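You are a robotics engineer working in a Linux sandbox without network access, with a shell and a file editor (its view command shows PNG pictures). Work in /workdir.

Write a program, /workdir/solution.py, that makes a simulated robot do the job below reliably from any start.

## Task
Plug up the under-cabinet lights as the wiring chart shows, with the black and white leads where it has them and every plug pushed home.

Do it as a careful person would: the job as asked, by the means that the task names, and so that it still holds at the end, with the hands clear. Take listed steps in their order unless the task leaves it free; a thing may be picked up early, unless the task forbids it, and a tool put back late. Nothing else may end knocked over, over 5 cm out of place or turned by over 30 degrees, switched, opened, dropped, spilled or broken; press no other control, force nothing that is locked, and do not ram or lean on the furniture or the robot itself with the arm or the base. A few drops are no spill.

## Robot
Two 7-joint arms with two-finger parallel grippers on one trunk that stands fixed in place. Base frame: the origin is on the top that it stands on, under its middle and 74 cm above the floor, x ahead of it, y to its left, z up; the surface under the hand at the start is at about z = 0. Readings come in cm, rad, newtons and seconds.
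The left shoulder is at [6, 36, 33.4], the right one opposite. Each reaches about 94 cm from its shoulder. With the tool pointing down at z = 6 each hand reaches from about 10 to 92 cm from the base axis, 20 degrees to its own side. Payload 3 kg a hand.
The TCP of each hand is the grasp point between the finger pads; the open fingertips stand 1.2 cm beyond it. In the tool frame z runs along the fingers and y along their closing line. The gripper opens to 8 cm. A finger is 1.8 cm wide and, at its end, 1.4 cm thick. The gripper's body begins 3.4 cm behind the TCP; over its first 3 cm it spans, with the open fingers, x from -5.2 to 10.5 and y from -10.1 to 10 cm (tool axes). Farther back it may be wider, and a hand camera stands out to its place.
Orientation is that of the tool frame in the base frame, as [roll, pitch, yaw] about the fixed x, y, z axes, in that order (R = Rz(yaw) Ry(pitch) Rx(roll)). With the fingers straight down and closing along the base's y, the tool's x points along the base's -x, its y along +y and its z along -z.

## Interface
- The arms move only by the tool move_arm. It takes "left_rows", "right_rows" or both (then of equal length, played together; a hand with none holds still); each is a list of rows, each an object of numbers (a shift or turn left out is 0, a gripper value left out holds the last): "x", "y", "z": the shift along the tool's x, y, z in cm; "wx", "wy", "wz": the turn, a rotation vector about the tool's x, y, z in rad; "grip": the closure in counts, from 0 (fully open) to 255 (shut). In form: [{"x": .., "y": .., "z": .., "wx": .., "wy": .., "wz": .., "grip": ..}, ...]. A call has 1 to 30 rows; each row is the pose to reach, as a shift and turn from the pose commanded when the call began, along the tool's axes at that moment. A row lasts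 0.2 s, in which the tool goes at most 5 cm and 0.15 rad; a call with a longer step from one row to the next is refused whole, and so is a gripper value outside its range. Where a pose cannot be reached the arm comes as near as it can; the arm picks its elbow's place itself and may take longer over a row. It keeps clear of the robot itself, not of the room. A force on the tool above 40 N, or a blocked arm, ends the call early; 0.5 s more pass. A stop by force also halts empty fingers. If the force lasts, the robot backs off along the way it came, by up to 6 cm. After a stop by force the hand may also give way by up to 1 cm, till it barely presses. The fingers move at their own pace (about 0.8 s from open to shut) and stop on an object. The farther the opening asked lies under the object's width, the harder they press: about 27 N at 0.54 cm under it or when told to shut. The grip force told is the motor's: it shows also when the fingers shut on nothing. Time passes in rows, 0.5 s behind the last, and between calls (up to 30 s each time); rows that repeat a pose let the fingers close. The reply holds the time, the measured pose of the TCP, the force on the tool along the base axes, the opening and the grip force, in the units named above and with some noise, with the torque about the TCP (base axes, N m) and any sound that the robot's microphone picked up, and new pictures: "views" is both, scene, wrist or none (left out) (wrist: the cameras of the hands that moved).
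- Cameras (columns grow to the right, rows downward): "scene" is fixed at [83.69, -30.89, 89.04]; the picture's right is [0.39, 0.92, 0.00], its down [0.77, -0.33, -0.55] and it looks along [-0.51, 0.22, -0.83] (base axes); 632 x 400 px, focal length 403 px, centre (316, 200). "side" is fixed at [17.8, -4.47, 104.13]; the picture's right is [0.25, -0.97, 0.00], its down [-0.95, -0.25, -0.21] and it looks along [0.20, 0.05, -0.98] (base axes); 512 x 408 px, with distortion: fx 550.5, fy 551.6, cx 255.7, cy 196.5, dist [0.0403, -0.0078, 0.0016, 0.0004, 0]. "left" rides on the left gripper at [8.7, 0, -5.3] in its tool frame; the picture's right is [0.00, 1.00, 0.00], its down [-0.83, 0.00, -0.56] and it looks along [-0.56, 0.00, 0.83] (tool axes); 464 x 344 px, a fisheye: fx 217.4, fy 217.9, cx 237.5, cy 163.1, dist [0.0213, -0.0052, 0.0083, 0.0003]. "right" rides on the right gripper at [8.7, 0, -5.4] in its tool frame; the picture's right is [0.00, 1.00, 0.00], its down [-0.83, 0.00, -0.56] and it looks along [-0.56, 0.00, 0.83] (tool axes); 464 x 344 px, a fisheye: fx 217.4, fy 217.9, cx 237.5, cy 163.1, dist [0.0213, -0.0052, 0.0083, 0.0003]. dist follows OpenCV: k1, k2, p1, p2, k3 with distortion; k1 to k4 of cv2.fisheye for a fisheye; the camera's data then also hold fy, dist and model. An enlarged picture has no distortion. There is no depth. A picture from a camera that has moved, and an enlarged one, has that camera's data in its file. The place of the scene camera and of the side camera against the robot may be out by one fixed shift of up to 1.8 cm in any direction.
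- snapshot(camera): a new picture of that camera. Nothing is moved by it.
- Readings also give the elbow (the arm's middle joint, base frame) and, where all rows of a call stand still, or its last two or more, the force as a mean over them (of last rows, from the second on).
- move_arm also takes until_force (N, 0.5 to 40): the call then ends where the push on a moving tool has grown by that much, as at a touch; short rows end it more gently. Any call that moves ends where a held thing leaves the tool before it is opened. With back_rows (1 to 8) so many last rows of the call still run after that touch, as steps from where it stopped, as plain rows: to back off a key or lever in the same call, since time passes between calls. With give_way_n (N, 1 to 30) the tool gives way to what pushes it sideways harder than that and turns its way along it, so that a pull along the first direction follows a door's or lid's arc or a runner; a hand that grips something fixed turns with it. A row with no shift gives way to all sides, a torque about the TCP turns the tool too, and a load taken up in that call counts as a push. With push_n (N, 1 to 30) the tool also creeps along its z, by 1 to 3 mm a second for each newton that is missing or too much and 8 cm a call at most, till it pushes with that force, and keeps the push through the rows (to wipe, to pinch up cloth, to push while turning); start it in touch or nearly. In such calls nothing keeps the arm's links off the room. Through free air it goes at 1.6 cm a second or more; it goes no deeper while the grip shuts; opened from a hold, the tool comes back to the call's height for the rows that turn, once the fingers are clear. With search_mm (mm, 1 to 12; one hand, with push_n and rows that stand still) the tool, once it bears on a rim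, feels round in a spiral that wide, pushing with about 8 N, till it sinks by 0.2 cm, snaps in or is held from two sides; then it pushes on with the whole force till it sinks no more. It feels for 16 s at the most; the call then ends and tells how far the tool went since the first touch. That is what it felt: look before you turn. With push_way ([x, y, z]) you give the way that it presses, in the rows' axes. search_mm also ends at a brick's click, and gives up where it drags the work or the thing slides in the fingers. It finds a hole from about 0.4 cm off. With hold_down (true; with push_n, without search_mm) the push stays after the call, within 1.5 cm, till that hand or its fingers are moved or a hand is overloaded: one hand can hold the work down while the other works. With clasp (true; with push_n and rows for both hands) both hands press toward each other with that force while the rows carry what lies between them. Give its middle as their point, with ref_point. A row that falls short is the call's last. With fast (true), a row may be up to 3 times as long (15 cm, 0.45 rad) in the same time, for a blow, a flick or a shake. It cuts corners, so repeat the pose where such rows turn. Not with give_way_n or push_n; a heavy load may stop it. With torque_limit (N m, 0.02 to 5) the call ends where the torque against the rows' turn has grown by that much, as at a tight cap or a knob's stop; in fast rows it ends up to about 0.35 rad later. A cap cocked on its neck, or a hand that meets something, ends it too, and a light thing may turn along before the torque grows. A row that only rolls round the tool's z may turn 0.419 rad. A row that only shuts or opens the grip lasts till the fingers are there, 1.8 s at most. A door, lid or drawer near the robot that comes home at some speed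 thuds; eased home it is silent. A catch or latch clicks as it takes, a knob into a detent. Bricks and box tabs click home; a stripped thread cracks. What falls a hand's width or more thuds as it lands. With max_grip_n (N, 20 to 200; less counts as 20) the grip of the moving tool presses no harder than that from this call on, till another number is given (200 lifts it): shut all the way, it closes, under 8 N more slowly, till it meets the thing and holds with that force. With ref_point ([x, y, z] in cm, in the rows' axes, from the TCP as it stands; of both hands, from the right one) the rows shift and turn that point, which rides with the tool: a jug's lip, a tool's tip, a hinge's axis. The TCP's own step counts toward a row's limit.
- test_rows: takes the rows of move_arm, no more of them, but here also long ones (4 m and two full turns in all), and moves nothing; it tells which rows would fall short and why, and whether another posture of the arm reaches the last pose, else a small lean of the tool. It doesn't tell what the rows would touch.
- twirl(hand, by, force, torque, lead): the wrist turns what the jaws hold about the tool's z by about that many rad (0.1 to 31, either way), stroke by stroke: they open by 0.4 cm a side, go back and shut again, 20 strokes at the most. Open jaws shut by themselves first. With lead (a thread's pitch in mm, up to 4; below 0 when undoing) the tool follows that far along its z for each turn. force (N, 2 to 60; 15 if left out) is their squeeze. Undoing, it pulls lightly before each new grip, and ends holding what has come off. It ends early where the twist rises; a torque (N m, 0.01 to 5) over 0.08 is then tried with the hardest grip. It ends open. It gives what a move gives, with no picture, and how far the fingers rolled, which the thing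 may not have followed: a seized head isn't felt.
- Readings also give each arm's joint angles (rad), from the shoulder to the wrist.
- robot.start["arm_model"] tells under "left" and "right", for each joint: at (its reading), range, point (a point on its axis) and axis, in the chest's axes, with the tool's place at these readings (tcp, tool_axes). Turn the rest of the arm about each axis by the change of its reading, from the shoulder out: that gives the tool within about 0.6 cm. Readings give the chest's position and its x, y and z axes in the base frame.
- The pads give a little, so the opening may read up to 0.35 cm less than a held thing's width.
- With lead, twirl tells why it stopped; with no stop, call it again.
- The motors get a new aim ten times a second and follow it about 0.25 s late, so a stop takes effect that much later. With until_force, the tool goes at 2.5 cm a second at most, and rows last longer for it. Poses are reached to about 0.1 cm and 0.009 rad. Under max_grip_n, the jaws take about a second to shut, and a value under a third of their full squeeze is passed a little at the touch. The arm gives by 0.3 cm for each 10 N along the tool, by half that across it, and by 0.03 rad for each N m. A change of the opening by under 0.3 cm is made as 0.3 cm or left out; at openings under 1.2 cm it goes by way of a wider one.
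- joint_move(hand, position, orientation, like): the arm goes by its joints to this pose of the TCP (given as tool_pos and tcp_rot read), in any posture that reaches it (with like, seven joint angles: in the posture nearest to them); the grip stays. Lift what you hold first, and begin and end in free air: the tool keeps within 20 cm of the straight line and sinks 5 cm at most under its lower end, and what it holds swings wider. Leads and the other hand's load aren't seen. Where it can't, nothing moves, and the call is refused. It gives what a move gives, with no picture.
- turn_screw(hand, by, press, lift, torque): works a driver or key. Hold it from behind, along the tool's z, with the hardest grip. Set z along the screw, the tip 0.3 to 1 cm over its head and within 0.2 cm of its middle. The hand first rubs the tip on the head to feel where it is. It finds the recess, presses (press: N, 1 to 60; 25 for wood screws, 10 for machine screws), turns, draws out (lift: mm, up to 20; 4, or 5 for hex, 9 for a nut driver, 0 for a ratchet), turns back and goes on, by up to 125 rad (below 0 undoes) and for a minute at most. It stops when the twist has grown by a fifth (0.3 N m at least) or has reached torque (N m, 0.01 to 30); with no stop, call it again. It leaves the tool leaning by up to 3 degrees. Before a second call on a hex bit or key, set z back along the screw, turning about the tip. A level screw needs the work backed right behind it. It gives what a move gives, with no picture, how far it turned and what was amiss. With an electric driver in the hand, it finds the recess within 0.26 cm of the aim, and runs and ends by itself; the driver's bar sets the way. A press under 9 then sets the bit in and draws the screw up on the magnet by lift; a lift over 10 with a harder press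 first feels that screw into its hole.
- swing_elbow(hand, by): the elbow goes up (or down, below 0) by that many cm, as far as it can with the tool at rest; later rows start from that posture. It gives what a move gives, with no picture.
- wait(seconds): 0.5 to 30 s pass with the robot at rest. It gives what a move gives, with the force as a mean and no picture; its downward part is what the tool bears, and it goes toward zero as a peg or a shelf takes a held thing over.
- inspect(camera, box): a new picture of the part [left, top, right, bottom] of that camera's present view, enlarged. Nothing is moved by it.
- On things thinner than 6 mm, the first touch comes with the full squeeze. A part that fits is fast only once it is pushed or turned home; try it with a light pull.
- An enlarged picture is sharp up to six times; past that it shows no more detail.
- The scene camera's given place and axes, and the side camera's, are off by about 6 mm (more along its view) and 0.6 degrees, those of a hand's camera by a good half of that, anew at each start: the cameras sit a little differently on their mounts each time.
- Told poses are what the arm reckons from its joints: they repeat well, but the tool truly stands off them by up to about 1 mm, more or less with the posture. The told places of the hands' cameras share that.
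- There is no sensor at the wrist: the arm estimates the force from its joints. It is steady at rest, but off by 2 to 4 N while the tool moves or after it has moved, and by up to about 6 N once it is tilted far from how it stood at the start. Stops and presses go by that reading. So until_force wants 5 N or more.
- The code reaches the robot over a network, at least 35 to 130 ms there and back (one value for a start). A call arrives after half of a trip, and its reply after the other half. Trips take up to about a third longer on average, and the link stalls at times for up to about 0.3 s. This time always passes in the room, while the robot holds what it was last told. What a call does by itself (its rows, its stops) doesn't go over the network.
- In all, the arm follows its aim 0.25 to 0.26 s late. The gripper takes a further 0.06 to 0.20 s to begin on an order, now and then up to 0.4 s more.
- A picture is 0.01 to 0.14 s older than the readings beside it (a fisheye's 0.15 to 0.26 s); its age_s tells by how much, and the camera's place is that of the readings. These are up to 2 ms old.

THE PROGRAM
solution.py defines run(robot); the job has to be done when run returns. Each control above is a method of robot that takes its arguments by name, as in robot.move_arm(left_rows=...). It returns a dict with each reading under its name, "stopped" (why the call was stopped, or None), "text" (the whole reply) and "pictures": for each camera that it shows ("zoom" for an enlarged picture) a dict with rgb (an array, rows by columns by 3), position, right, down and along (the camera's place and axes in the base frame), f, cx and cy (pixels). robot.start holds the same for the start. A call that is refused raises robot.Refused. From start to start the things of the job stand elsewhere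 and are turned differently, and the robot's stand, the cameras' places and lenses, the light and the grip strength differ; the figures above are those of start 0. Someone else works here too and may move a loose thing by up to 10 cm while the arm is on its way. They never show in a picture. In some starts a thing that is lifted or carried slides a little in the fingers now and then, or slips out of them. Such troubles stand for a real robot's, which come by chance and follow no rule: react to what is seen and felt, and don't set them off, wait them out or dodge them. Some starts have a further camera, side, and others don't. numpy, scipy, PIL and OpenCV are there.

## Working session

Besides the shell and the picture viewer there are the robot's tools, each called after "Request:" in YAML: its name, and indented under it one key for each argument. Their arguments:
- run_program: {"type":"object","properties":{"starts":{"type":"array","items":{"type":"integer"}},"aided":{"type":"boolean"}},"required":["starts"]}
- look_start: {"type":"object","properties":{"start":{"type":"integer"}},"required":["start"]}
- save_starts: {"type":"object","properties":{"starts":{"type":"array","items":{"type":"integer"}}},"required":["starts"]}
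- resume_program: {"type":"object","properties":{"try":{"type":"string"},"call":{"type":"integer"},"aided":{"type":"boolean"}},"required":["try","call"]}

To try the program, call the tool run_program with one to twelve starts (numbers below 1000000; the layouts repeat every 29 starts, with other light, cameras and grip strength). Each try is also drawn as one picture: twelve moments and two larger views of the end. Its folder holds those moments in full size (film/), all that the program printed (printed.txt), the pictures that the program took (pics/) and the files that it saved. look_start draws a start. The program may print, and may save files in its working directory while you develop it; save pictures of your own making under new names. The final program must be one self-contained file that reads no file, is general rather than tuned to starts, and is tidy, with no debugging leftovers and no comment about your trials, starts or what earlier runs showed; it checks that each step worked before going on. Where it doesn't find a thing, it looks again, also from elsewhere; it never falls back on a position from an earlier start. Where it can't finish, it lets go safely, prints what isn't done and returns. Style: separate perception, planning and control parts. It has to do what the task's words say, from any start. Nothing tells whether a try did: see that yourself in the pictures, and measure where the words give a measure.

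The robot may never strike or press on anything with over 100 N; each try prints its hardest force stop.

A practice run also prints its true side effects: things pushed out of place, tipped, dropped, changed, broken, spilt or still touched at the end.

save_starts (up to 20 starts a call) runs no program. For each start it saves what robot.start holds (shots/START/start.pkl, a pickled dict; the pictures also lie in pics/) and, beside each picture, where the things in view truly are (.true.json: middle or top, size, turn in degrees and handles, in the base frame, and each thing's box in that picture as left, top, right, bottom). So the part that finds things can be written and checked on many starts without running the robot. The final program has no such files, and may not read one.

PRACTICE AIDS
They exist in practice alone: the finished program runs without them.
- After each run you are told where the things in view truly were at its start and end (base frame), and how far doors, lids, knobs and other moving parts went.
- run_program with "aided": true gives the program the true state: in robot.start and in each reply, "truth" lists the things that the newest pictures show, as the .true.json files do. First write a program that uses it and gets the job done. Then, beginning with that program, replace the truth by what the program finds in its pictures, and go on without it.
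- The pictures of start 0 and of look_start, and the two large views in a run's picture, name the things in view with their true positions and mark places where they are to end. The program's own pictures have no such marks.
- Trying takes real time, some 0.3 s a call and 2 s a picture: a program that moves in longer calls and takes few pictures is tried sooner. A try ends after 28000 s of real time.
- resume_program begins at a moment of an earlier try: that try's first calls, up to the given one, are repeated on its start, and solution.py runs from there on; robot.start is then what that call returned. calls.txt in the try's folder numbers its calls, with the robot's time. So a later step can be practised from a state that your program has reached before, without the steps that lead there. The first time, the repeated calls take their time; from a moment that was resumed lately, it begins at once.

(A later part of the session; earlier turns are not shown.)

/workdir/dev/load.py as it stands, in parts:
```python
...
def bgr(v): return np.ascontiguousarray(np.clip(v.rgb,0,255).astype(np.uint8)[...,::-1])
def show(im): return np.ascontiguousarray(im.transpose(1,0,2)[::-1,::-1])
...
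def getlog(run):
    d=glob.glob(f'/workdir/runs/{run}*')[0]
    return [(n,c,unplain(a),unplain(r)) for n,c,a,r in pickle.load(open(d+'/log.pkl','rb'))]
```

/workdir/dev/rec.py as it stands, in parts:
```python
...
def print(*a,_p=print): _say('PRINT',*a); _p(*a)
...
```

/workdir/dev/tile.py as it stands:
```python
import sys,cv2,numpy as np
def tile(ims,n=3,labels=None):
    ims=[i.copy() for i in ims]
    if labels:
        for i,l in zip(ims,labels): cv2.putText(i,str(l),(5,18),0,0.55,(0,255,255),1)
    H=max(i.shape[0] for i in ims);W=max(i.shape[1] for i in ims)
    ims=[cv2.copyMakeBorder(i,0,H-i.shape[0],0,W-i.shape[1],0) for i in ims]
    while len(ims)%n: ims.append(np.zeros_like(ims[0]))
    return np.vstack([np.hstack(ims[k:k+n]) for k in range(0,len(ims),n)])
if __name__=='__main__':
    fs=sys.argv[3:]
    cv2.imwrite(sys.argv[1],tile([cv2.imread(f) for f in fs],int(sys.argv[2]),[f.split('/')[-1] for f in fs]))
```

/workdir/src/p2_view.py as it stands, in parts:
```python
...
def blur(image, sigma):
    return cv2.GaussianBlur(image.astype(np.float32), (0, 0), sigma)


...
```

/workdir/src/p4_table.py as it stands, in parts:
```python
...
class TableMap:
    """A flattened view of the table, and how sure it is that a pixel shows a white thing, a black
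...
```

View /workdir/dev/t.png

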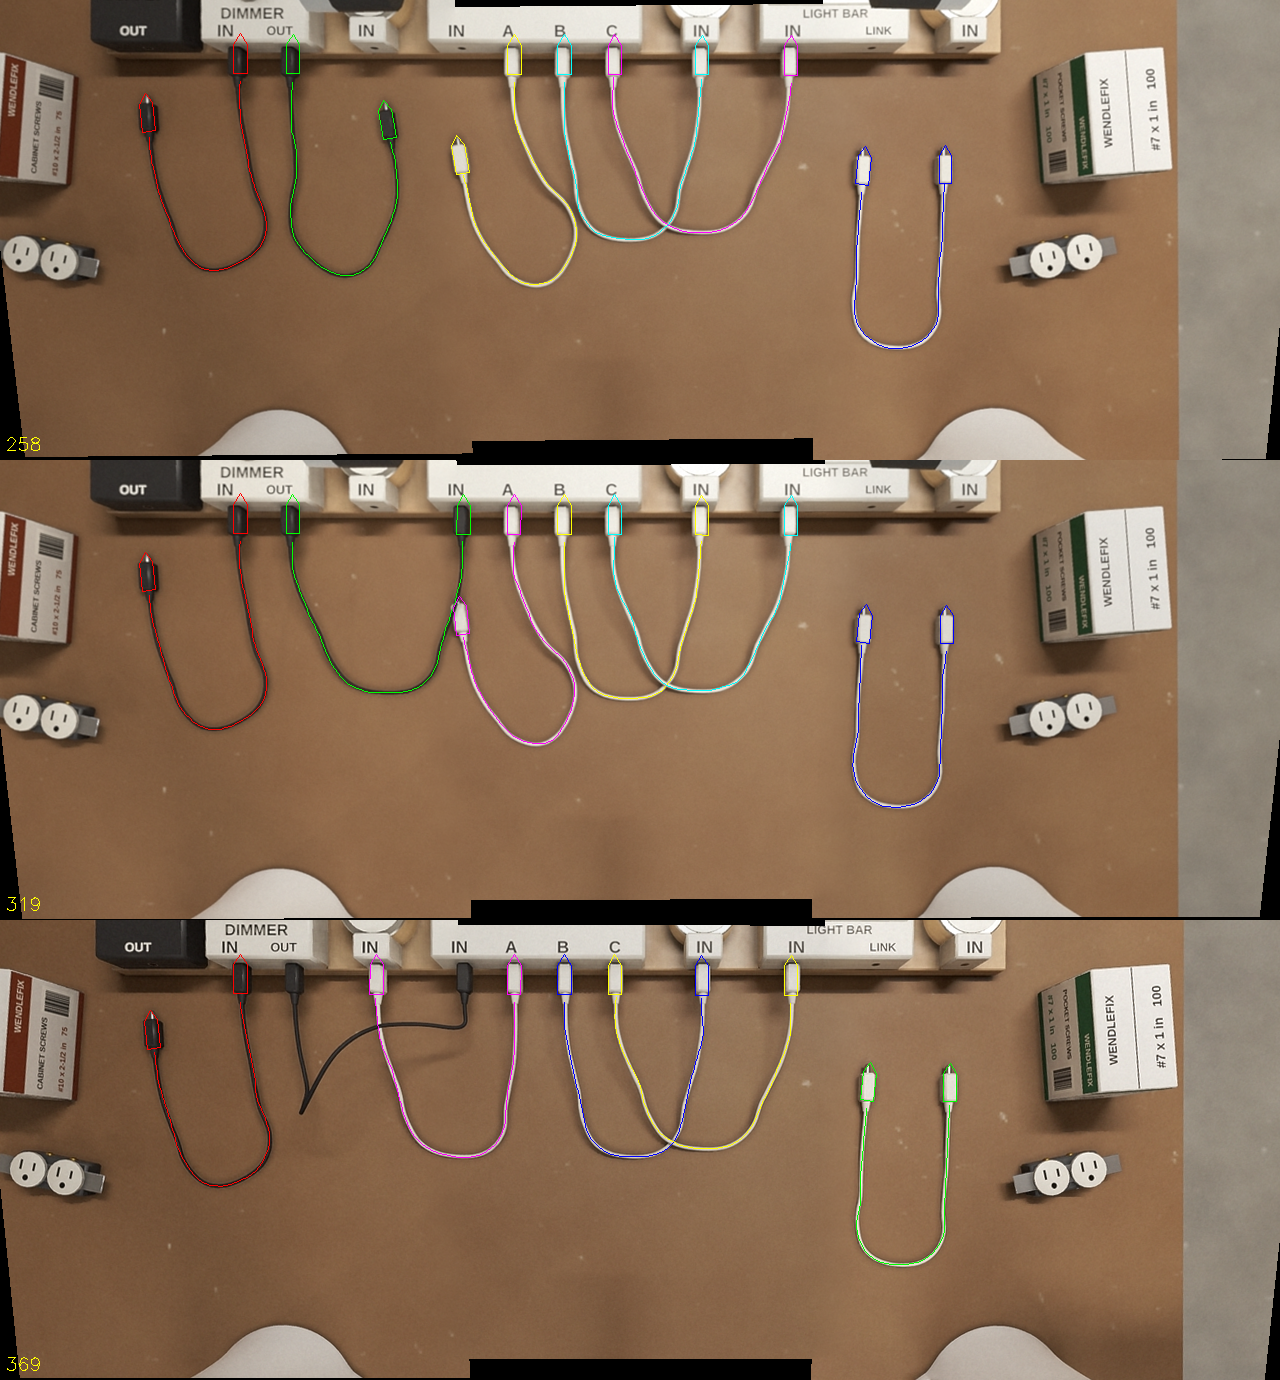

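```bash
cd /workdir && cat > dev/v_seq.py <<'E'
exec(open('/workdir/dev/load.py').read())
L=getlog(sys.argv[1]); lo,hi=map(int,sys.argv[2:4]); ims=[];labs=[]
for n,c,a,r in L:
    if lo<=c<=hi:
        if n=='table':
            t=TableMap(*a); y=float(sys.argv[4]); im=show(bgr(t.view)); m=int(np.clip((64-y)*10,232,1048)); ims.append(im[:,m-232:m+232]); labs.append(c)
        elif a and isinstance(a,list) and isinstance(a[0],View): ims.append((255*(bgr(a[0])/255.)**0.8).astype(np.uint8)); labs.append(f'{c} {n}')
cv2.imwrite('dev/t.png',tile(ims[:9],3,labs))
E
python3 -W ignore dev/v_seq.py 013 333 360 20
```

```text
(no output)
```

View /workdir/dev/t.png

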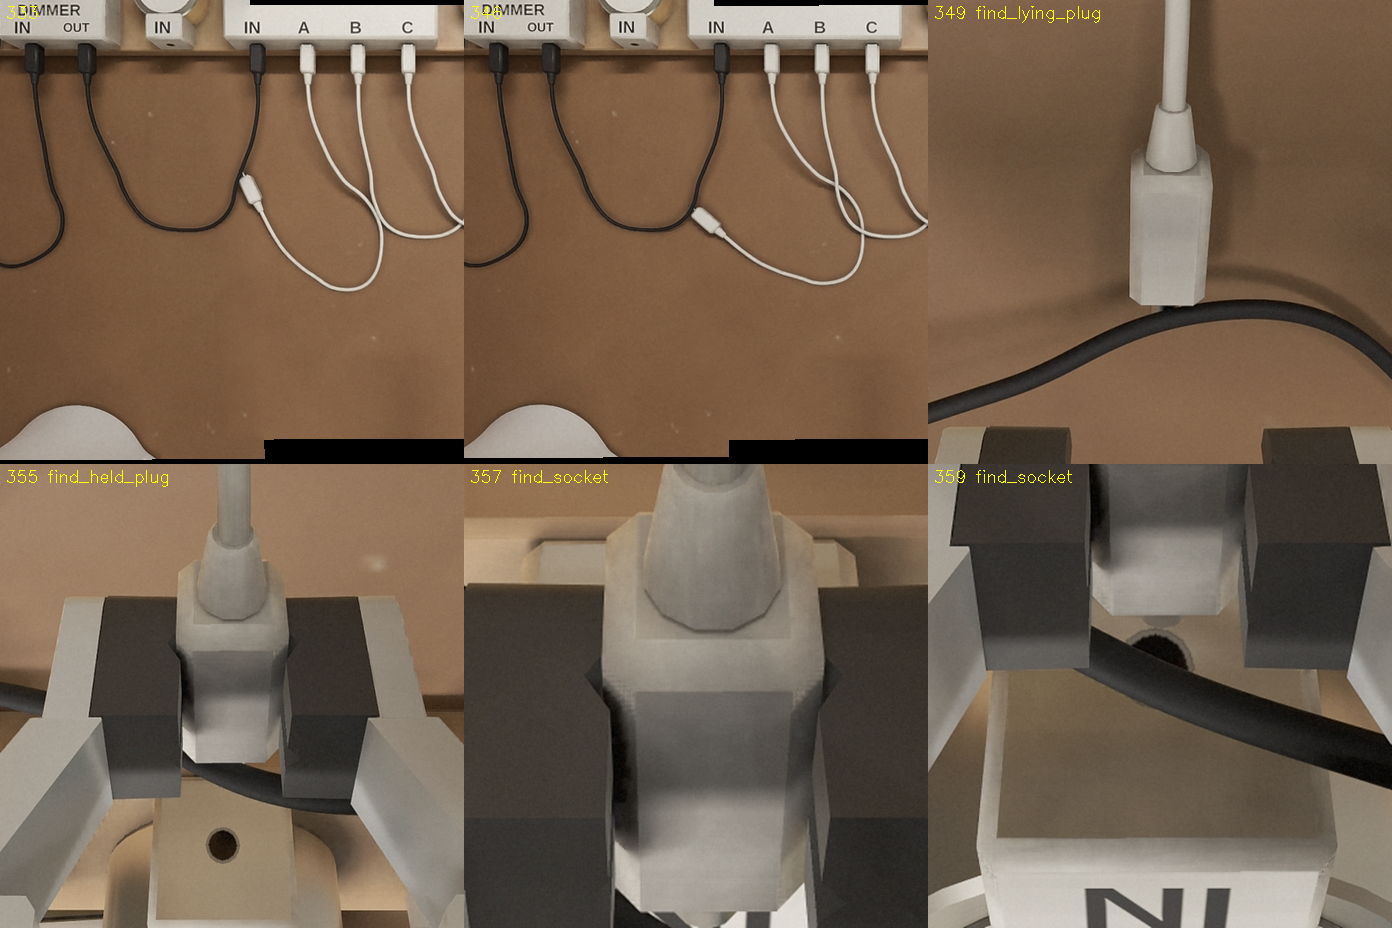

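```bash
cd /workdir && python3 - <<'E'
exec(open('/workdir/dev/load.py').read())
L=getlog('013'); ims=[]
for n,c,a,r in L:
    if (n=='find_held_plug' and c in (33,56,149,185)) or (n=='find_lying_plug' and c in(27,143)) :
        v=a[0]; light=np.log(blur(v.rgb,1.2)+8); t=light[...,0]-light[...,2]
        ims.append(cv2.cvtColor(np.clip(t*300+30,0,255).astype(np.uint8),8))
print([c for n,c,a,r in L if n=='find_lying_plug'])
for n,c,a,r in L:
    if n=='find_lying_plug' and c in(50,145,144,26,28) and len(ims)<6:
        v=a[0]; light=np.log(blur(v.rgb,1.2)+8); t=light[...,0]-light[...,2]
        ims.append(cv2.cvtColor(np.clip(t*300+30,0,255).astype(np.uint8),8))
cv2.imwrite('dev/t.png',tile(ims,3))
E
```

```text
[27, 50, 73, 96, 120, 143, 161, 179, 197, 215, 238, 262, 286, 304, 349]
```

View /workdir/dev/t.png

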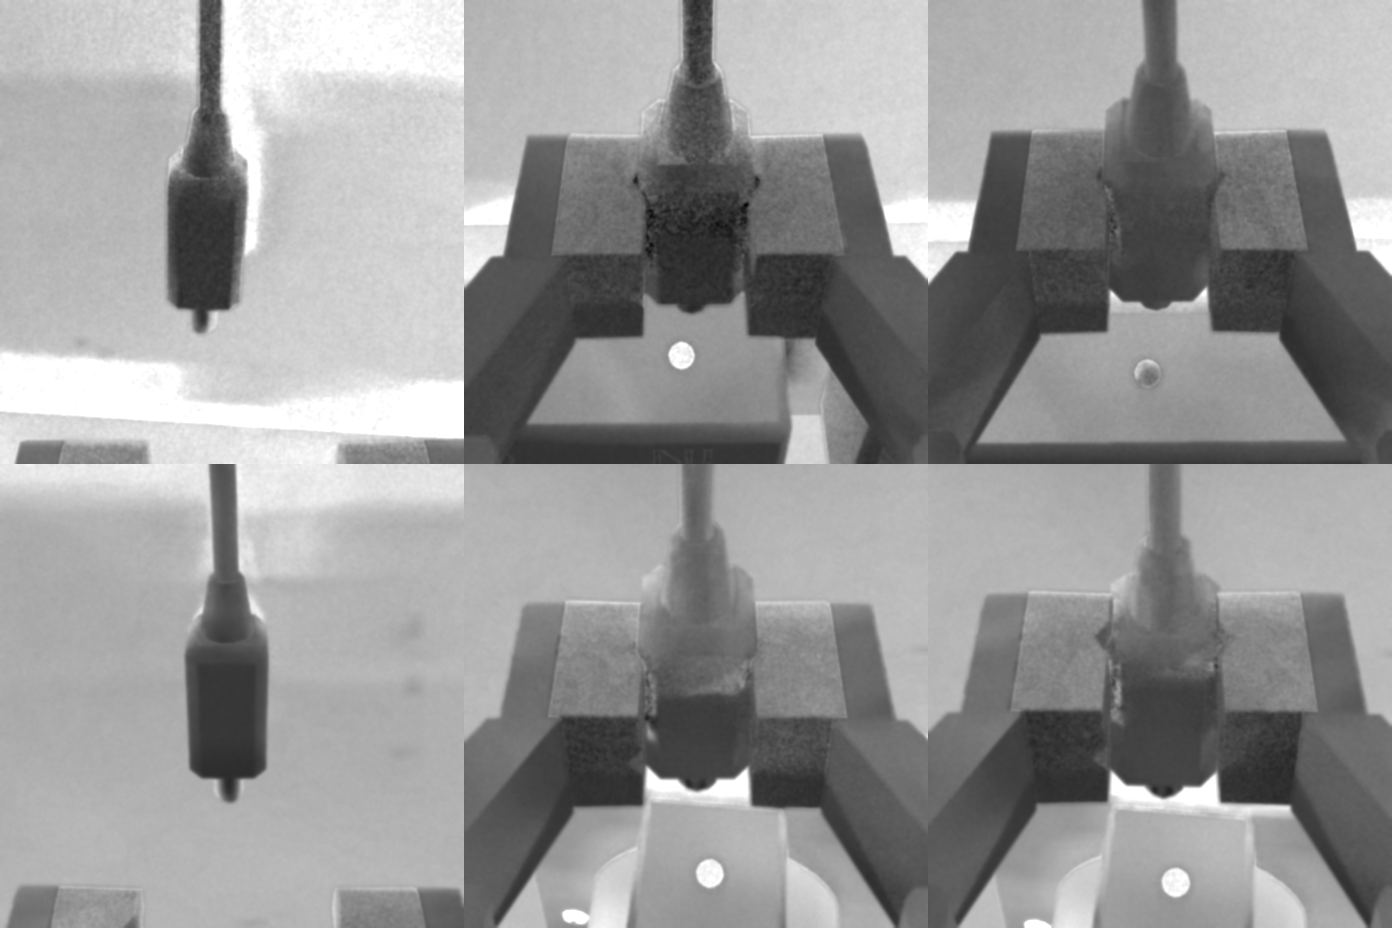

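```bash
cd /workdir && ls && wc -l src/*.py && cat src/p1_base.py src/p2_view.py
```

```text
dev
pics
runs
shots
solution.py
src
start0
  105 src/p1_base.py
  145 src/p2_view.py
   88 src/p3_rail.py
  208 src/p4_table.py
  119 src/p5_close.py
   11 src/p6_chart.py
  234 src/p7_plan.py
   85 src/p8_hand.py
  193 src/p9_job.py
 1188 total
"""Plug up the under-cabinet lights as the wiring chart shows.

Lengths are in cm, angles in rad, forces in N; places are in the base frame unless a name says
otherwise. The file has three parts: perception (pictures to facts), planning (facts to the
next step) and control (steps to calls of the robot).
"""
import itertools
from dataclasses import dataclass, field

import cv2
import numpy as np
from scipy import ndimage
from scipy.optimize import linear_sum_assignment
from scipy.spatial import cKDTree
from scipy.spatial.transform import Rotation

# ======================================================================================
# The hardware
# ======================================================================================

# The sockets from the supply's end of the rail on, and how far along the rail they sit.
SOCKETS = ("SUPPLY OUT", "DIMMER IN", "DIMMER OUT", "PUCK 1", "SPLITTER IN", "SPLITTER A",
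           "SPLITTER B", "SPLITTER C", "PUCK 2", "LIGHT BAR IN", "LIGHT BAR LINK", "PUCK 3")
SOCKET_ALONG = np.array([0.0, 8.5, 13.5, 21.5, 29.8, 34.6, 39.4, 44.2, 52.5, 61.0, 69.0, 77.5])
SOCKET_Z = 3.5
SOCKET_RADIUS = 0.3
BOARD_TOP = 1.5
DEVICE_TOP = 5.25
KNOB_TOP = 6.4

# A plug: half the length and half the width of its body, its pin and its strain relief.
PLUG_HALF = 1.4
PLUG_SIDE = 0.65
PLUG_CHAMFER = 0.2
PIN_LENGTH = 1.0
PIN_RADIUS = 0.25
RELIEF_LENGTH = 1.0
RELIEF_RADII = (0.42, 0.27)
CORD_RADIUS = 0.18
CORD_LENGTH = 37.5
WORST_LEAD = 45.0

# The gripper, in its tool frame.
FINGER_TIP = 1.2
FINGER_HALF_WIDTH = 0.9
FINGER_THICKNESS = 1.4
PALM_HEIGHT = 3.4
FULL_GAP = 8.0
HELD_GAP = 1.25

# Heights taken for narrow and for broad things that lie about, and heights to move at.
LOW_THING = 3.0
TALL_THING = 8.0
CARRY_HEIGHT = 7.0
TRAVEL_HEIGHT = 16.0

VIEWPOINTS = ((29.0, 0.0, 62.0), (25.0, 10.0, 62.0), (32.0, -10.0, 62.0))
MOST_STEPS = 30

UP = np.array([0.0, 0.0, 1.0])
TOOL_DOWN = np.diag([-1.0, 1.0, -1.0])


def rotation(vector):
    return Rotation.from_rotvec(vector).as_matrix()


def heading(yaw):
    return np.array([np.cos(yaw), np.sin(yaw), 0.0])


def wrap(angle):
    return (angle + np.pi) % (2 * np.pi) - np.pi


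def unit(vectors):
    return vectors / np.maximum(np.linalg.norm(vectors, axis=-1, keepdims=True), 1e-9)


def turned(yaw, pitch=0.0):
    """Axes whose x points to this yaw and dips by this pitch."""
    return rotation([0.0, 0.0, yaw]) @ rotation([0.0, pitch, 0.0])


@dataclass
class Pose:
    position: np.ndarray
    axes: np.ndarray

    def apply(self, points):
        return np.asarray(points) @ self.axes.T + self.position

    def local(self, points):
        return (np.asarray(points) - self.position) @ self.axes

    def then(self, inner):
        return Pose(self.apply(inner.position), self.axes @ inner.axes)

    def inverse(self):
        return Pose(-self.position @ self.axes, self.axes.T)

    def shifted(self, shift):
        return Pose(self.position + shift, self.axes)


# ======================================================================================
# Perception: pictures and edges
# ======================================================================================

@dataclass
class View:
    """An enlarged (pinhole) picture and the pose of the camera that took it."""
    rgb: np.ndarray
    camera: Pose
    focal: float
    centre: np.ndarray

    def project(self, points):
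        seen = self.camera.local(points)
        return self.focal * seen[..., :2] / np.maximum(seen[..., 2:], 1e-3) + self.centre

    def rays(self, pixels):
        flat = (np.asarray(pixels, float) - self.centre) / self.focal
        return np.concatenate([flat, np.ones_like(flat[..., :1])], -1) @ self.camera.axes.T

    def on_plane(self, pixels, point, normal=UP):
        rays = self.rays(pixels)
        depth = (point - self.camera.position) @ normal / (rays @ normal)
        return self.camera.position + rays * depth[..., None]

    def margin(self, pixels):
        """How far pixels lie inside the picture."""
        size = np.array(self.rgb.shape[1::-1]) - 1
        return np.minimum(pixels, size - pixels).min(-1)

    def placed(self, camera):
        return View(self.rgb, camera, self.focal, self.centre)


def flatten(views, low, high, cell, height):
    """Pictures from one place as one that looks straight down: a map of the plane at a height.

    Columns run along x and rows along y, from `low` to `high`; what no picture shows is black.
    """
    eye = views[0].camera.position
    flat = View(None, Pose(eye, np.diag([1.0, 1.0, -1.0])), (eye[2] - height) / cell,
                (eye[:2] - low) / cell)
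    size = np.round((np.asarray(high) - low) / cell).astype(int)
    places = flat.on_plane(np.stack(np.meshgrid(*map(np.arange, size)), -1), height * UP)
    total, weight = np.zeros(places.shape, np.float32), np.zeros(places.shape[:2], np.float32)
    for view in views:
        pixels = view.project(places).astype(np.float32)
        share = np.clip(view.margin(pixels), 0, 30).astype(np.float32)
        total += share[..., None] * cv2.remap(view.rgb.astype(np.float32), pixels, None,
                                              cv2.INTER_CUBIC, borderMode=cv2.BORDER_REPLICATE)
        weight += share
    flat.rgb = np.clip(total / np.maximum(weight, 1e-6)[..., None], 0, 255)
    return flat


def sample(image, pixels, outside=None):
    """An image's values between its pixels, which are given as (column, row)."""
    mode = "nearest" if outside is None else "constant"
    return ndimage.map_coordinates(image, [pixels[..., 1], pixels[..., 0]], order=1, mode=mode,
                                   cval=outside or 0.0)


def blur(image, sigma):
    return cv2.GaussianBlur(image.astype(np.float32), (0, 0), sigma)


def disc(diameter):
    size = 2 * int(diameter / 2) + 1
    return cv2.getStructuringElement(cv2.MORPH_ELLIPSE, (size, size))


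def peaks(image, apart, least):
    """The (column, row) of the image's local maxima over `least`, the highest first."""
    rows, columns = np.nonzero((image == cv2.dilate(image, disc(2 * apart))) & (image > least))
    return np.stack([columns, rows], -1)[np.argsort(-image[rows, columns])]


def log_grey(rgb, sigma=1.0):
    return np.log(blur(rgb.mean(-1), sigma) + 8.0)


def edge_points(view, starts, ends, inside, count):
    """Pixels along straight edges, and their normals, which point away from `inside`."""
    first, last, inner = view.project(starts), view.project(ends), view.project(inside)
    normals = unit((last - first)[:, ::-1] * [1.0, -1.0])
    normals *= np.sign(np.sum(normals * (first - inner), -1, keepdims=True))
    share = (np.arange(count) + 0.5)[None, :, None] / count
    pixels = first[:, None] + share * (last - first)[:, None]
    return pixels.reshape(-1, 2), np.repeat(normals, count, 0)


def rise_across(image, pixels, normals):
    return (sample(image, pixels + normals) - sample(image, pixels - normals)) / 2


def best_start(image, outline, starts, reach, cap):
    """Of these parameters, those whose outline, shifted in the picture, lies best on edges where
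    the image rises outward; and that shift."""
    steps = np.arange(-reach, reach + 1, 2.0)
    shifts = np.stack(np.meshgrid(steps, steps), -1).reshape(-1, 1, 2)
    image, scores = blur(image, 1.2), []
    for start in starts:
        pixels, normals = outline(start)
        scores.append(np.clip(rise_across(image, pixels + shifts, normals), -cap, cap).mean(1))
    start, shift = np.unravel_index(np.argmax(scores), np.shape(scores))
    return starts[start], shifts[shift, 0]


def find_edges(image, pixels, normals, reach):
    """For each pixel, the offset along its normal at which the image rises most, and that rise."""
    offsets = np.arange(-reach, reach + 0.25, 0.5)
    probes = pixels[:, None] + offsets[None, :, None] * normals[:, None]
    sideways = 1.5 * normals[:, None, ::-1] * [1.0, -1.0]
    rises = sum(rise_across(image, probes + k * sideways, normals[:, None]) for k in (-1, 0, 1)) / 3
    peak = (rises * (1 - 0.5 * (offsets / reach) ** 2)).argmax(1)
    found = (peak > 0) & (peak < len(offsets) - 1)
    near = np.exp(-0.5 * ((offsets - offsets[peak][:, None]) / 2.0) ** 2) * np.maximum(rises, 0) ** 2
    offset = near @ offsets / np.maximum(near.sum(1), 1e-12)
    return offset, np.where(found, rises[np.arange(len(peak)), peak], 0.0)


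def fit_outline(image, outline, guess, spread, reaches, min_rise, start=None):
    """Fit the parameters of outline(parameters) -> (pixels, normals) to the edges of an image.

    `spread` is how far each parameter may be expected to lie from the guess, `start` is what
    best_start gave. Returns the parameters and, for each point, whether it lies on an edge.
    """
    guess, spread = np.asarray(guess, float), np.asarray(spread, float)
    parameters, shift = start or (guess, np.zeros(2))
    for reach in reaches:
        pixels, normals = outline(parameters)
        offsets, rises = find_edges(image, pixels + shift, normals, reach)
        moved = [outline(parameters + 1e-4 * step)[0] for step in np.diag(spread)]
        slopes = np.stack([np.sum((there - pixels) * normals, -1) / 1e-4 for there in moved], -1)
        wanted, strength = offsets + normals @ shift, np.clip(rises / min_rise - 0.5, 0, 1)
        misses = offsets
        for _ in range(4):
            weights = strength / (1 + (misses / (0.3 * reach)) ** 2) ** 2 / 4
            change = np.linalg.solve(slopes.T @ (weights[:, None] * slopes) + np.eye(len(guess)),
                                     slopes.T @ (weights * wanted) - (parameters - guess) / spread)
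            misses = wanted - slopes @ change
        parameters, shift = parameters + change * spread, np.zeros(2)
    return parameters, (rises > min_rise) & (np.abs(misses) < 0.5 * reaches[-1])
```

```bash
cd /workdir && cat src/p3_rail.py src/p4_table.py
```

```text
# ======================================================================================
# Perception: the hand's camera and the rail
# ======================================================================================

def pad_edges(gap):
    """Edges of the dark finger pads in the tool frame: their starts, ends and a point inside."""
    tip, rear, step, far = np.array([[0.80, 0.95, 1.10], [0.85, 0.94, -0.65],
                                     [0.86, 0.81, -0.47], [-0.85, 0.80, -0.48]])
    out = np.array([0.0, 1.0, 0.0])
    starts = [tip - 0.55 * out, tip + 0.1 * (rear - tip), step + 0.12 * (far - step), far - 0.45 * out]
    ends = [tip - 0.1 * out, tip + 0.9 * (rear - tip), step + 0.9 * (far - step), far - 0.08 * out]
    inside = 4 * [(rear + step) / 2 - 0.4 * out]
    halves = [np.array(points) + out * gap / 2 for points in (starts, ends, inside)]
    return [np.vstack([half, half * [1.0, -1.0, 1.0]]) for half in halves]


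def find_mount(view, gap):
    """Where the camera truly sits on the tool, from a picture of the pads in the tool frame."""
    def mount(change):
        return Pose(view.camera.position + change[:3], rotation(change[3:]) @ view.camera.axes)

    def outline(change):
        return edge_points(view.placed(mount(change)), *pad_edges(gap), 8)

    image = log_grey(view.rgb)
    depths = np.outer(np.linspace(-1.2, 1.2, 9), np.r_[view.camera.axes[:, 2], 0.0, 0.0, 0.0])
    start = best_start(image, outline, depths, int(0.1 * view.focal), 0.15)
    change, on_edge = fit_outline(image, outline, np.zeros(6), 3 * [0.25] + 3 * [0.004],
                                  (8, 6, 4, 4), 0.04, start)
    return mount(change) if on_edge.mean() > 0.7 else None


@dataclass
class Rail:
    """The rail's frame has x into the sockets and y toward the supply, whose socket is its origin."""
    pose: Pose

    @property
    def yaw(self):
        return np.arctan2(self.pose.axes[1, 0], self.pose.axes[0, 0])

    def mouth(self, socket):
        return self.pose.apply([0.0, -SOCKET_ALONG[socket], 0.0])

    def covers(self, points):
        x, y, _ = self.pose.local(points).T
        return (x > -1.0) & (y > -SOCKET_ALONG[-1] - 6.0) & (y < 7.0)

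    def seat(self, socket):
        """The pose of a plug that is home in a socket."""
        return Pose(self.mouth(socket) - PLUG_HALF * self.pose.axes[:, 0], self.pose.axes)


def find_holes(view):
    """The places of small round dark spots on a light ground, were they at the sockets' height."""
    cell, ring = 0.08, np.linspace(0, 2 * np.pi, 12, endpoint=False)
    corners = view.on_plane(np.array([[0, 0], [0, 463], [463, 0], [463, 463]]), SOCKET_Z * UP)[:, :2]
    eye = view.camera.position[:2]
    flat = flatten([view], np.maximum(corners.min(0), eye - 45), np.minimum(corners.max(0), eye + 45),
                   cell, SOCKET_Z)
    grey = log_grey(flat.rgb, 1.2)
    around = [np.roll(grey, np.round(0.62 / cell * heading(a)[:2]).astype(int), (0, 1)) for a in ring]
    spots = peaks(blur(np.min(around, 0) - grey, 1.0), 1.0 / cell, 0.35)
    return flat.on_plane(spots[:40], SOCKET_Z * UP)


def find_rail(holes):
    """The rail whose row of sockets explains most of these holes, if it explains enough."""
    if len(holes) < 2:
        return None
    tree, best = cKDTree(holes), None
    for first, second in itertools.permutations(holes, 2):
        length = np.linalg.norm(second - first)
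        way = (second - first) / max(length, 1e-6)
        if length < 12 or np.cross(way, first)[2] < 0:
            continue
        for start in np.nonzero(np.abs(SOCKET_ALONG - SOCKET_ALONG[:, None] - length) < 0.5)[0]:
            misses, nearest = tree.query(first + (SOCKET_ALONG - SOCKET_ALONG[start])[:, None] * way)
            score = np.sum(np.maximum(1 - (misses / 0.6) ** 2, 0))
            if best is None or score > best[0]:
                best = score, misses < 0.6, nearest
    if best is None or best[1].sum() < 8:
        return None
    way, origin = np.polyfit(SOCKET_ALONG[best[1]], holes[best[2][best[1]]], 1)
    middle = SOCKET_ALONG[best[1]].mean()
    return Rail(Pose(origin + middle * (way - unit(way)), turned(np.arctan2(way[0], -way[1]))))


# ======================================================================================
# Perception: the leads on the table
# ======================================================================================

@dataclass
class Plug:
    """A plug's frame has its origin in the middle of the body and x along the pin."""
    colour: str
    pose: Pose
    socket: int = None
    doubt: float = 0.0

    @property
    def yaw(self):
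        return np.arctan2(self.pose.axes[1, 0], self.pose.axes[0, 0])

    def distance(self, other):
        tail = [-PLUG_HALF, 0.0, 0.0]
        return np.linalg.norm(self.pose.apply([tail, [PLUG_HALF, 0.0, 0.0]])
                              - other.apply([tail, [PLUG_HALF, 0.0, 0.0]]), axis=1).mean()


@dataclass
class Lead:
    plugs: tuple
    cord: np.ndarray
    cost: float

    @property
    def colour(self):
        return self.plugs[0].colour


class TableMap:
    """A flattened view of the table, and how sure it is that a pixel shows a white thing, a black
    thing or anything but the table. The table is told by its tint, which shadows keep."""

    def __init__(self, views, low, high, cell):
        self.view, self.cell = flatten(views, low, high, cell, PLUG_SIDE), cell
        self.seen = cv2.erode(np.uint8(self.view.rgb.max(-1) > 0), disc(5)) > 0
        light = np.log(blur(self.view.rgb, 0.8) + 8.0)
        tint = blur(light[..., 0] - light[..., 2], 0.7)
        table_tint = np.percentile(tint[self.seen], 60)
        bare = self.seen & (np.abs(tint - table_tint) < 0.3 * table_tint)
        table = self.spread(light, bare)
        pale = 1 - tint / np.maximum(table[..., 0] - table[..., 2], 0.1)
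        self.thing = np.clip(np.abs(pale) / 0.35 - 0.3, 0, 1) * self.seen
        contrast = light - table
        self.colour = {"white": np.clip(contrast[..., 2] / 0.65, 0, 1) * self.thing,
                       "black": np.clip(-contrast[..., 0] / 0.65, 0, 1) * (0.5 + 0.5 * self.thing) * self.seen}
        solid = cv2.morphologyEx(np.uint8(self.thing > 0.6), cv2.MORPH_CLOSE, disc(0.35 / cell))
        self.bulky = cv2.morphologyEx(solid, cv2.MORPH_OPEN, disc(3.1 / cell)) > 0

    def spread(self, image, known):
        """The mean of the known pixels round each pixel."""
        size = image.shape[1::-1]
        coarse = tuple(max(int(side * self.cell), 2) for side in size)
        total, weight = [blur(cv2.resize(np.float32(part), coarse, interpolation=cv2.INTER_AREA), 3.0)
                         for part in (image * known[..., None], known)]
        mean = (total + 0.01 * np.median(image[known], 0)) / (weight[..., None] + 0.01)
        return cv2.resize(np.float32(mean), size)

    def at(self, image, points, outside=0.0):
        return sample(np.float32(image), self.view.project(points), outside)


def plug_kernel(yaw, cell):
    """Weights that answer to a plug's body: set within it, against beside it and at its shoulders."""
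    reach = int(2.8 / cell)
    x, y = np.meshgrid(*2 * [np.arange(-reach, reach + 1) * cell])
    along, across = np.abs(x * np.cos(yaw) + y * np.sin(yaw)), np.abs(y * np.cos(yaw) - x * np.sin(yaw))

    def patch(middle_along, half_along, middle_across, half_across):
        weights = (np.clip((half_along - np.abs(along - middle_along)) / cell + 0.5, 0, 1)
                   * np.clip((half_across - np.abs(across - middle_across)) / cell + 0.5, 0, 1))
        return weights / weights.sum()

    return np.float32(0.4 * patch(0.0, 1.3, 0.0, 0.3) + 0.6 * patch(0.0, 1.3, 0.45, 0.15)
                      - 0.3 * patch(0.0, 1.3, 1.1, 0.25) - 0.4 * patch(2.1, 0.4, 0.7, 0.25))


def find_plugs(table, colour, rail):
    """What may be loose plugs of a colour, each once for either way that it may point."""
    image = np.float32(table.colour[colour] * (0.2 + 0.8 * table.thing))
    yaws = np.arange(36) * np.pi / 36
    scores = np.stack([cv2.filter2D(image, -1, plug_kernel(yaw, table.cell)) for yaw in yaws])
    score, plugs = scores.max(0) * ~table.bulky, []
    for column, row in peaks(score, 0.9 / table.cell, 0.45)[:24]:
        middle = table.view.on_plane([column, row], PLUG_SIDE * UP)
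        if rail.covers(middle):
            continue
        for yaw in yaws[scores[:, row, column].argmax()] + np.array([0.0, np.pi]):
            pose = Pose(middle, turned(yaw))
            ahead = np.outer(np.linspace(2.7, 4.2, 8), [1.0, 0.0, 0.0])
            cord_ahead = table.at(table.colour[colour], pose.apply(ahead)).mean()
            doubt = 12 * max(0.8 - score[row, column], 0.0) + 2 * cord_ahead
            plugs.append(Plug(colour, pose, doubt=doubt))
    return plugs


def cord_end(table, plug):
    """Where a plug's cord begins in the map, in cm, and the way that it runs from there."""
    base, behind = table.view.project(plug.pose.apply([[-1.7, 0.0, 0.0], [-2.7, 0.0, 0.0]])) * table.cell
    return base, np.arctan2(*(behind - base)[::-1])


def varied(states, costs):
    """The indices of the cheapest states (x, y, way), the best first, with few that are alike."""
    def cheapest(indices, size):
        cells = np.round(states[indices] / size) @ [1.0, 2e3, 4e6]
        return np.sort(np.unique(cells, return_index=True)[1])

    order = np.argsort(costs)
    distinct = order[cheapest(order, [0.2, 0.2, 0.15])]
    return distinct[np.union1d(np.arange(len(distinct))[:100], cheapest(distinct, [0.4, 0.4, 0.35])[:250])]


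def follow_cord(table, plug, others):
    """Follow a plug's cord by a beam search over smooth curves. Gives, for each of the other plugs
    that such a curve runs into after about a lead's length, the best curve and its cost."""
    step, turns = 0.5, np.array([-0.4, -0.27, -0.17, -0.1, -0.04, 0.0, 0.04, 0.1, 0.17, 0.27, 0.4])
    own = table.colour[plug.colour]
    hidden = np.maximum(0.6 * table.thing, 0.7 * ~table.seen)
    targets, target_ways = map(np.array, zip(*(cord_end(table, other) for other in others)))

    def value(image, places):
        pixels = np.clip(np.round(places / table.cell).astype(int), 0, np.array(image.shape[::-1]) - 1)
        return image[pixels[:, 1], pixels[:, 0]]

    place, way = cord_end(table, plug)
    places, ways, bends, costs = place[None], np.array([way]), np.zeros(1), np.zeros(1)
    trail, found = [], {}
    for length in np.arange(step, CORD_LENGTH + 7, step):
        parents, turn = np.repeat(np.arange(len(places)), len(turns)), np.tile(turns, len(places))
        ways = ways[parents] + turn
        forward = np.stack([np.cos(ways), np.sin(ways)], -1)
        places, side = places[parents] + step * forward, 0.5 * forward[:, ::-1] * [1.0, -1.0]
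        ridge = ((value(own, places) + value(own, places - step / 2 * forward)) / 2
                 - 0.35 * np.minimum(value(own, places + side), value(own, places - side)))
        support = np.minimum(np.maximum(ridge / 0.85, value(hidden, places)), 1.0)
        costs = costs[parents] + 2.5 * step * (1 - support) + 2 * turn ** 2 + 6 * (turn - bends[parents]) ** 2
        kept = varied(np.column_stack([places, ways]), costs)
        places, ways, bends, costs = places[kept], ways[kept], turn[kept], costs[kept]
        trail.append((places, parents[kept]))
        if costs[0] > 6 + 0.4 * length:
            break
        if length > CORD_LENGTH - 7:
            misses = (np.sum((places[:, None] - targets) ** 2, -1) / 0.4 ** 2
                      + (wrap(ways[:, None] + np.pi - target_ways) / 0.35) ** 2)
            totals = costs[:, None] + misses + ((length - CORD_LENGTH) / 1.4) ** 2
            for other, state in enumerate(totals.argmin(0)):
                if totals[state, other] < found.get(other, [WORST_LEAD])[0]:
                    found[other] = totals[state, other], len(trail), state

    def curve(count, state):
        points = []
        for step_places, step_parents in trail[count - 1::-1]:
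            points.append(step_places[state])
            state = step_parents[state]
        return table.view.on_plane(np.array(points[::-1]) / table.cell, CORD_RADIUS * UP)

    return [Lead((plug, others[other]), curve(count, state), cost)
            for other, (cost, count, state) in found.items()]


def surprise(plugs, earlier):
    """How unlikely it is that two plugs belong together, by where the leads lay before or, if that
    isn't known, by whether the plugs lie side by side."""
    def moved(distance):
        return 4 * distance / (distance + 1.5)

    first, second = plugs
    if not earlier:
        return 2 * moved(abs(first.pose.local(second.pose.position)[0]) + 4 * abs(wrap(first.yaw - second.yaw)))
    return min(moved(first.distance(one.pose)) + moved(second.distance(other.pose))
               for lead in earlier for one, other in (lead.plugs, lead.plugs[::-1]))


def best_leads(leads, count):
    """The best set of at most so many leads of which no two claim the same plug, and its worth."""
    best = 0.0, []
    for index, lead in enumerate(leads if count else []):
        if count * (WORST_LEAD - lead.cost) <= best[0]:
            break
        free = [other for other in leads[index + 1:]
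                if all(np.linalg.norm(one.pose.position - two.pose.position) > 1.0
                       for one in lead.plugs for two in other.plugs)]
        worth, rest = best_leads(free, count - 1)
        if worth + WORST_LEAD - lead.cost > best[0]:
            best = worth + WORST_LEAD - lead.cost, [lead] + rest
    return best


def find_leads(table, colour, count, rail, seated, earlier):
    """The leads of a colour, given the plugs that are in sockets and the leads as they lay before."""
    loose = [plug for plug in find_plugs(table, colour, rail)
             if all(np.linalg.norm(table.view.project(plug.pose.position)
                                   - table.view.project(other.pose.position)) * table.cell > 1.0
                    for other in seated)]
    plugs = [plug for plug in seated if plug.colour == colour] + loose
    earlier = [lead for lead in earlier if lead.colour == colour]
    leads = [lead for index, plug in enumerate(plugs[:-1])
             for lead in follow_cord(table, plug, plugs[index + 1:])]
    for lead in leads:
        lead.cost += surprise(lead.plugs, earlier) + sum(plug.doubt for plug in lead.plugs)
    return best_leads(sorted(leads, key=lambda lead: lead.cost), count)[1]
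```

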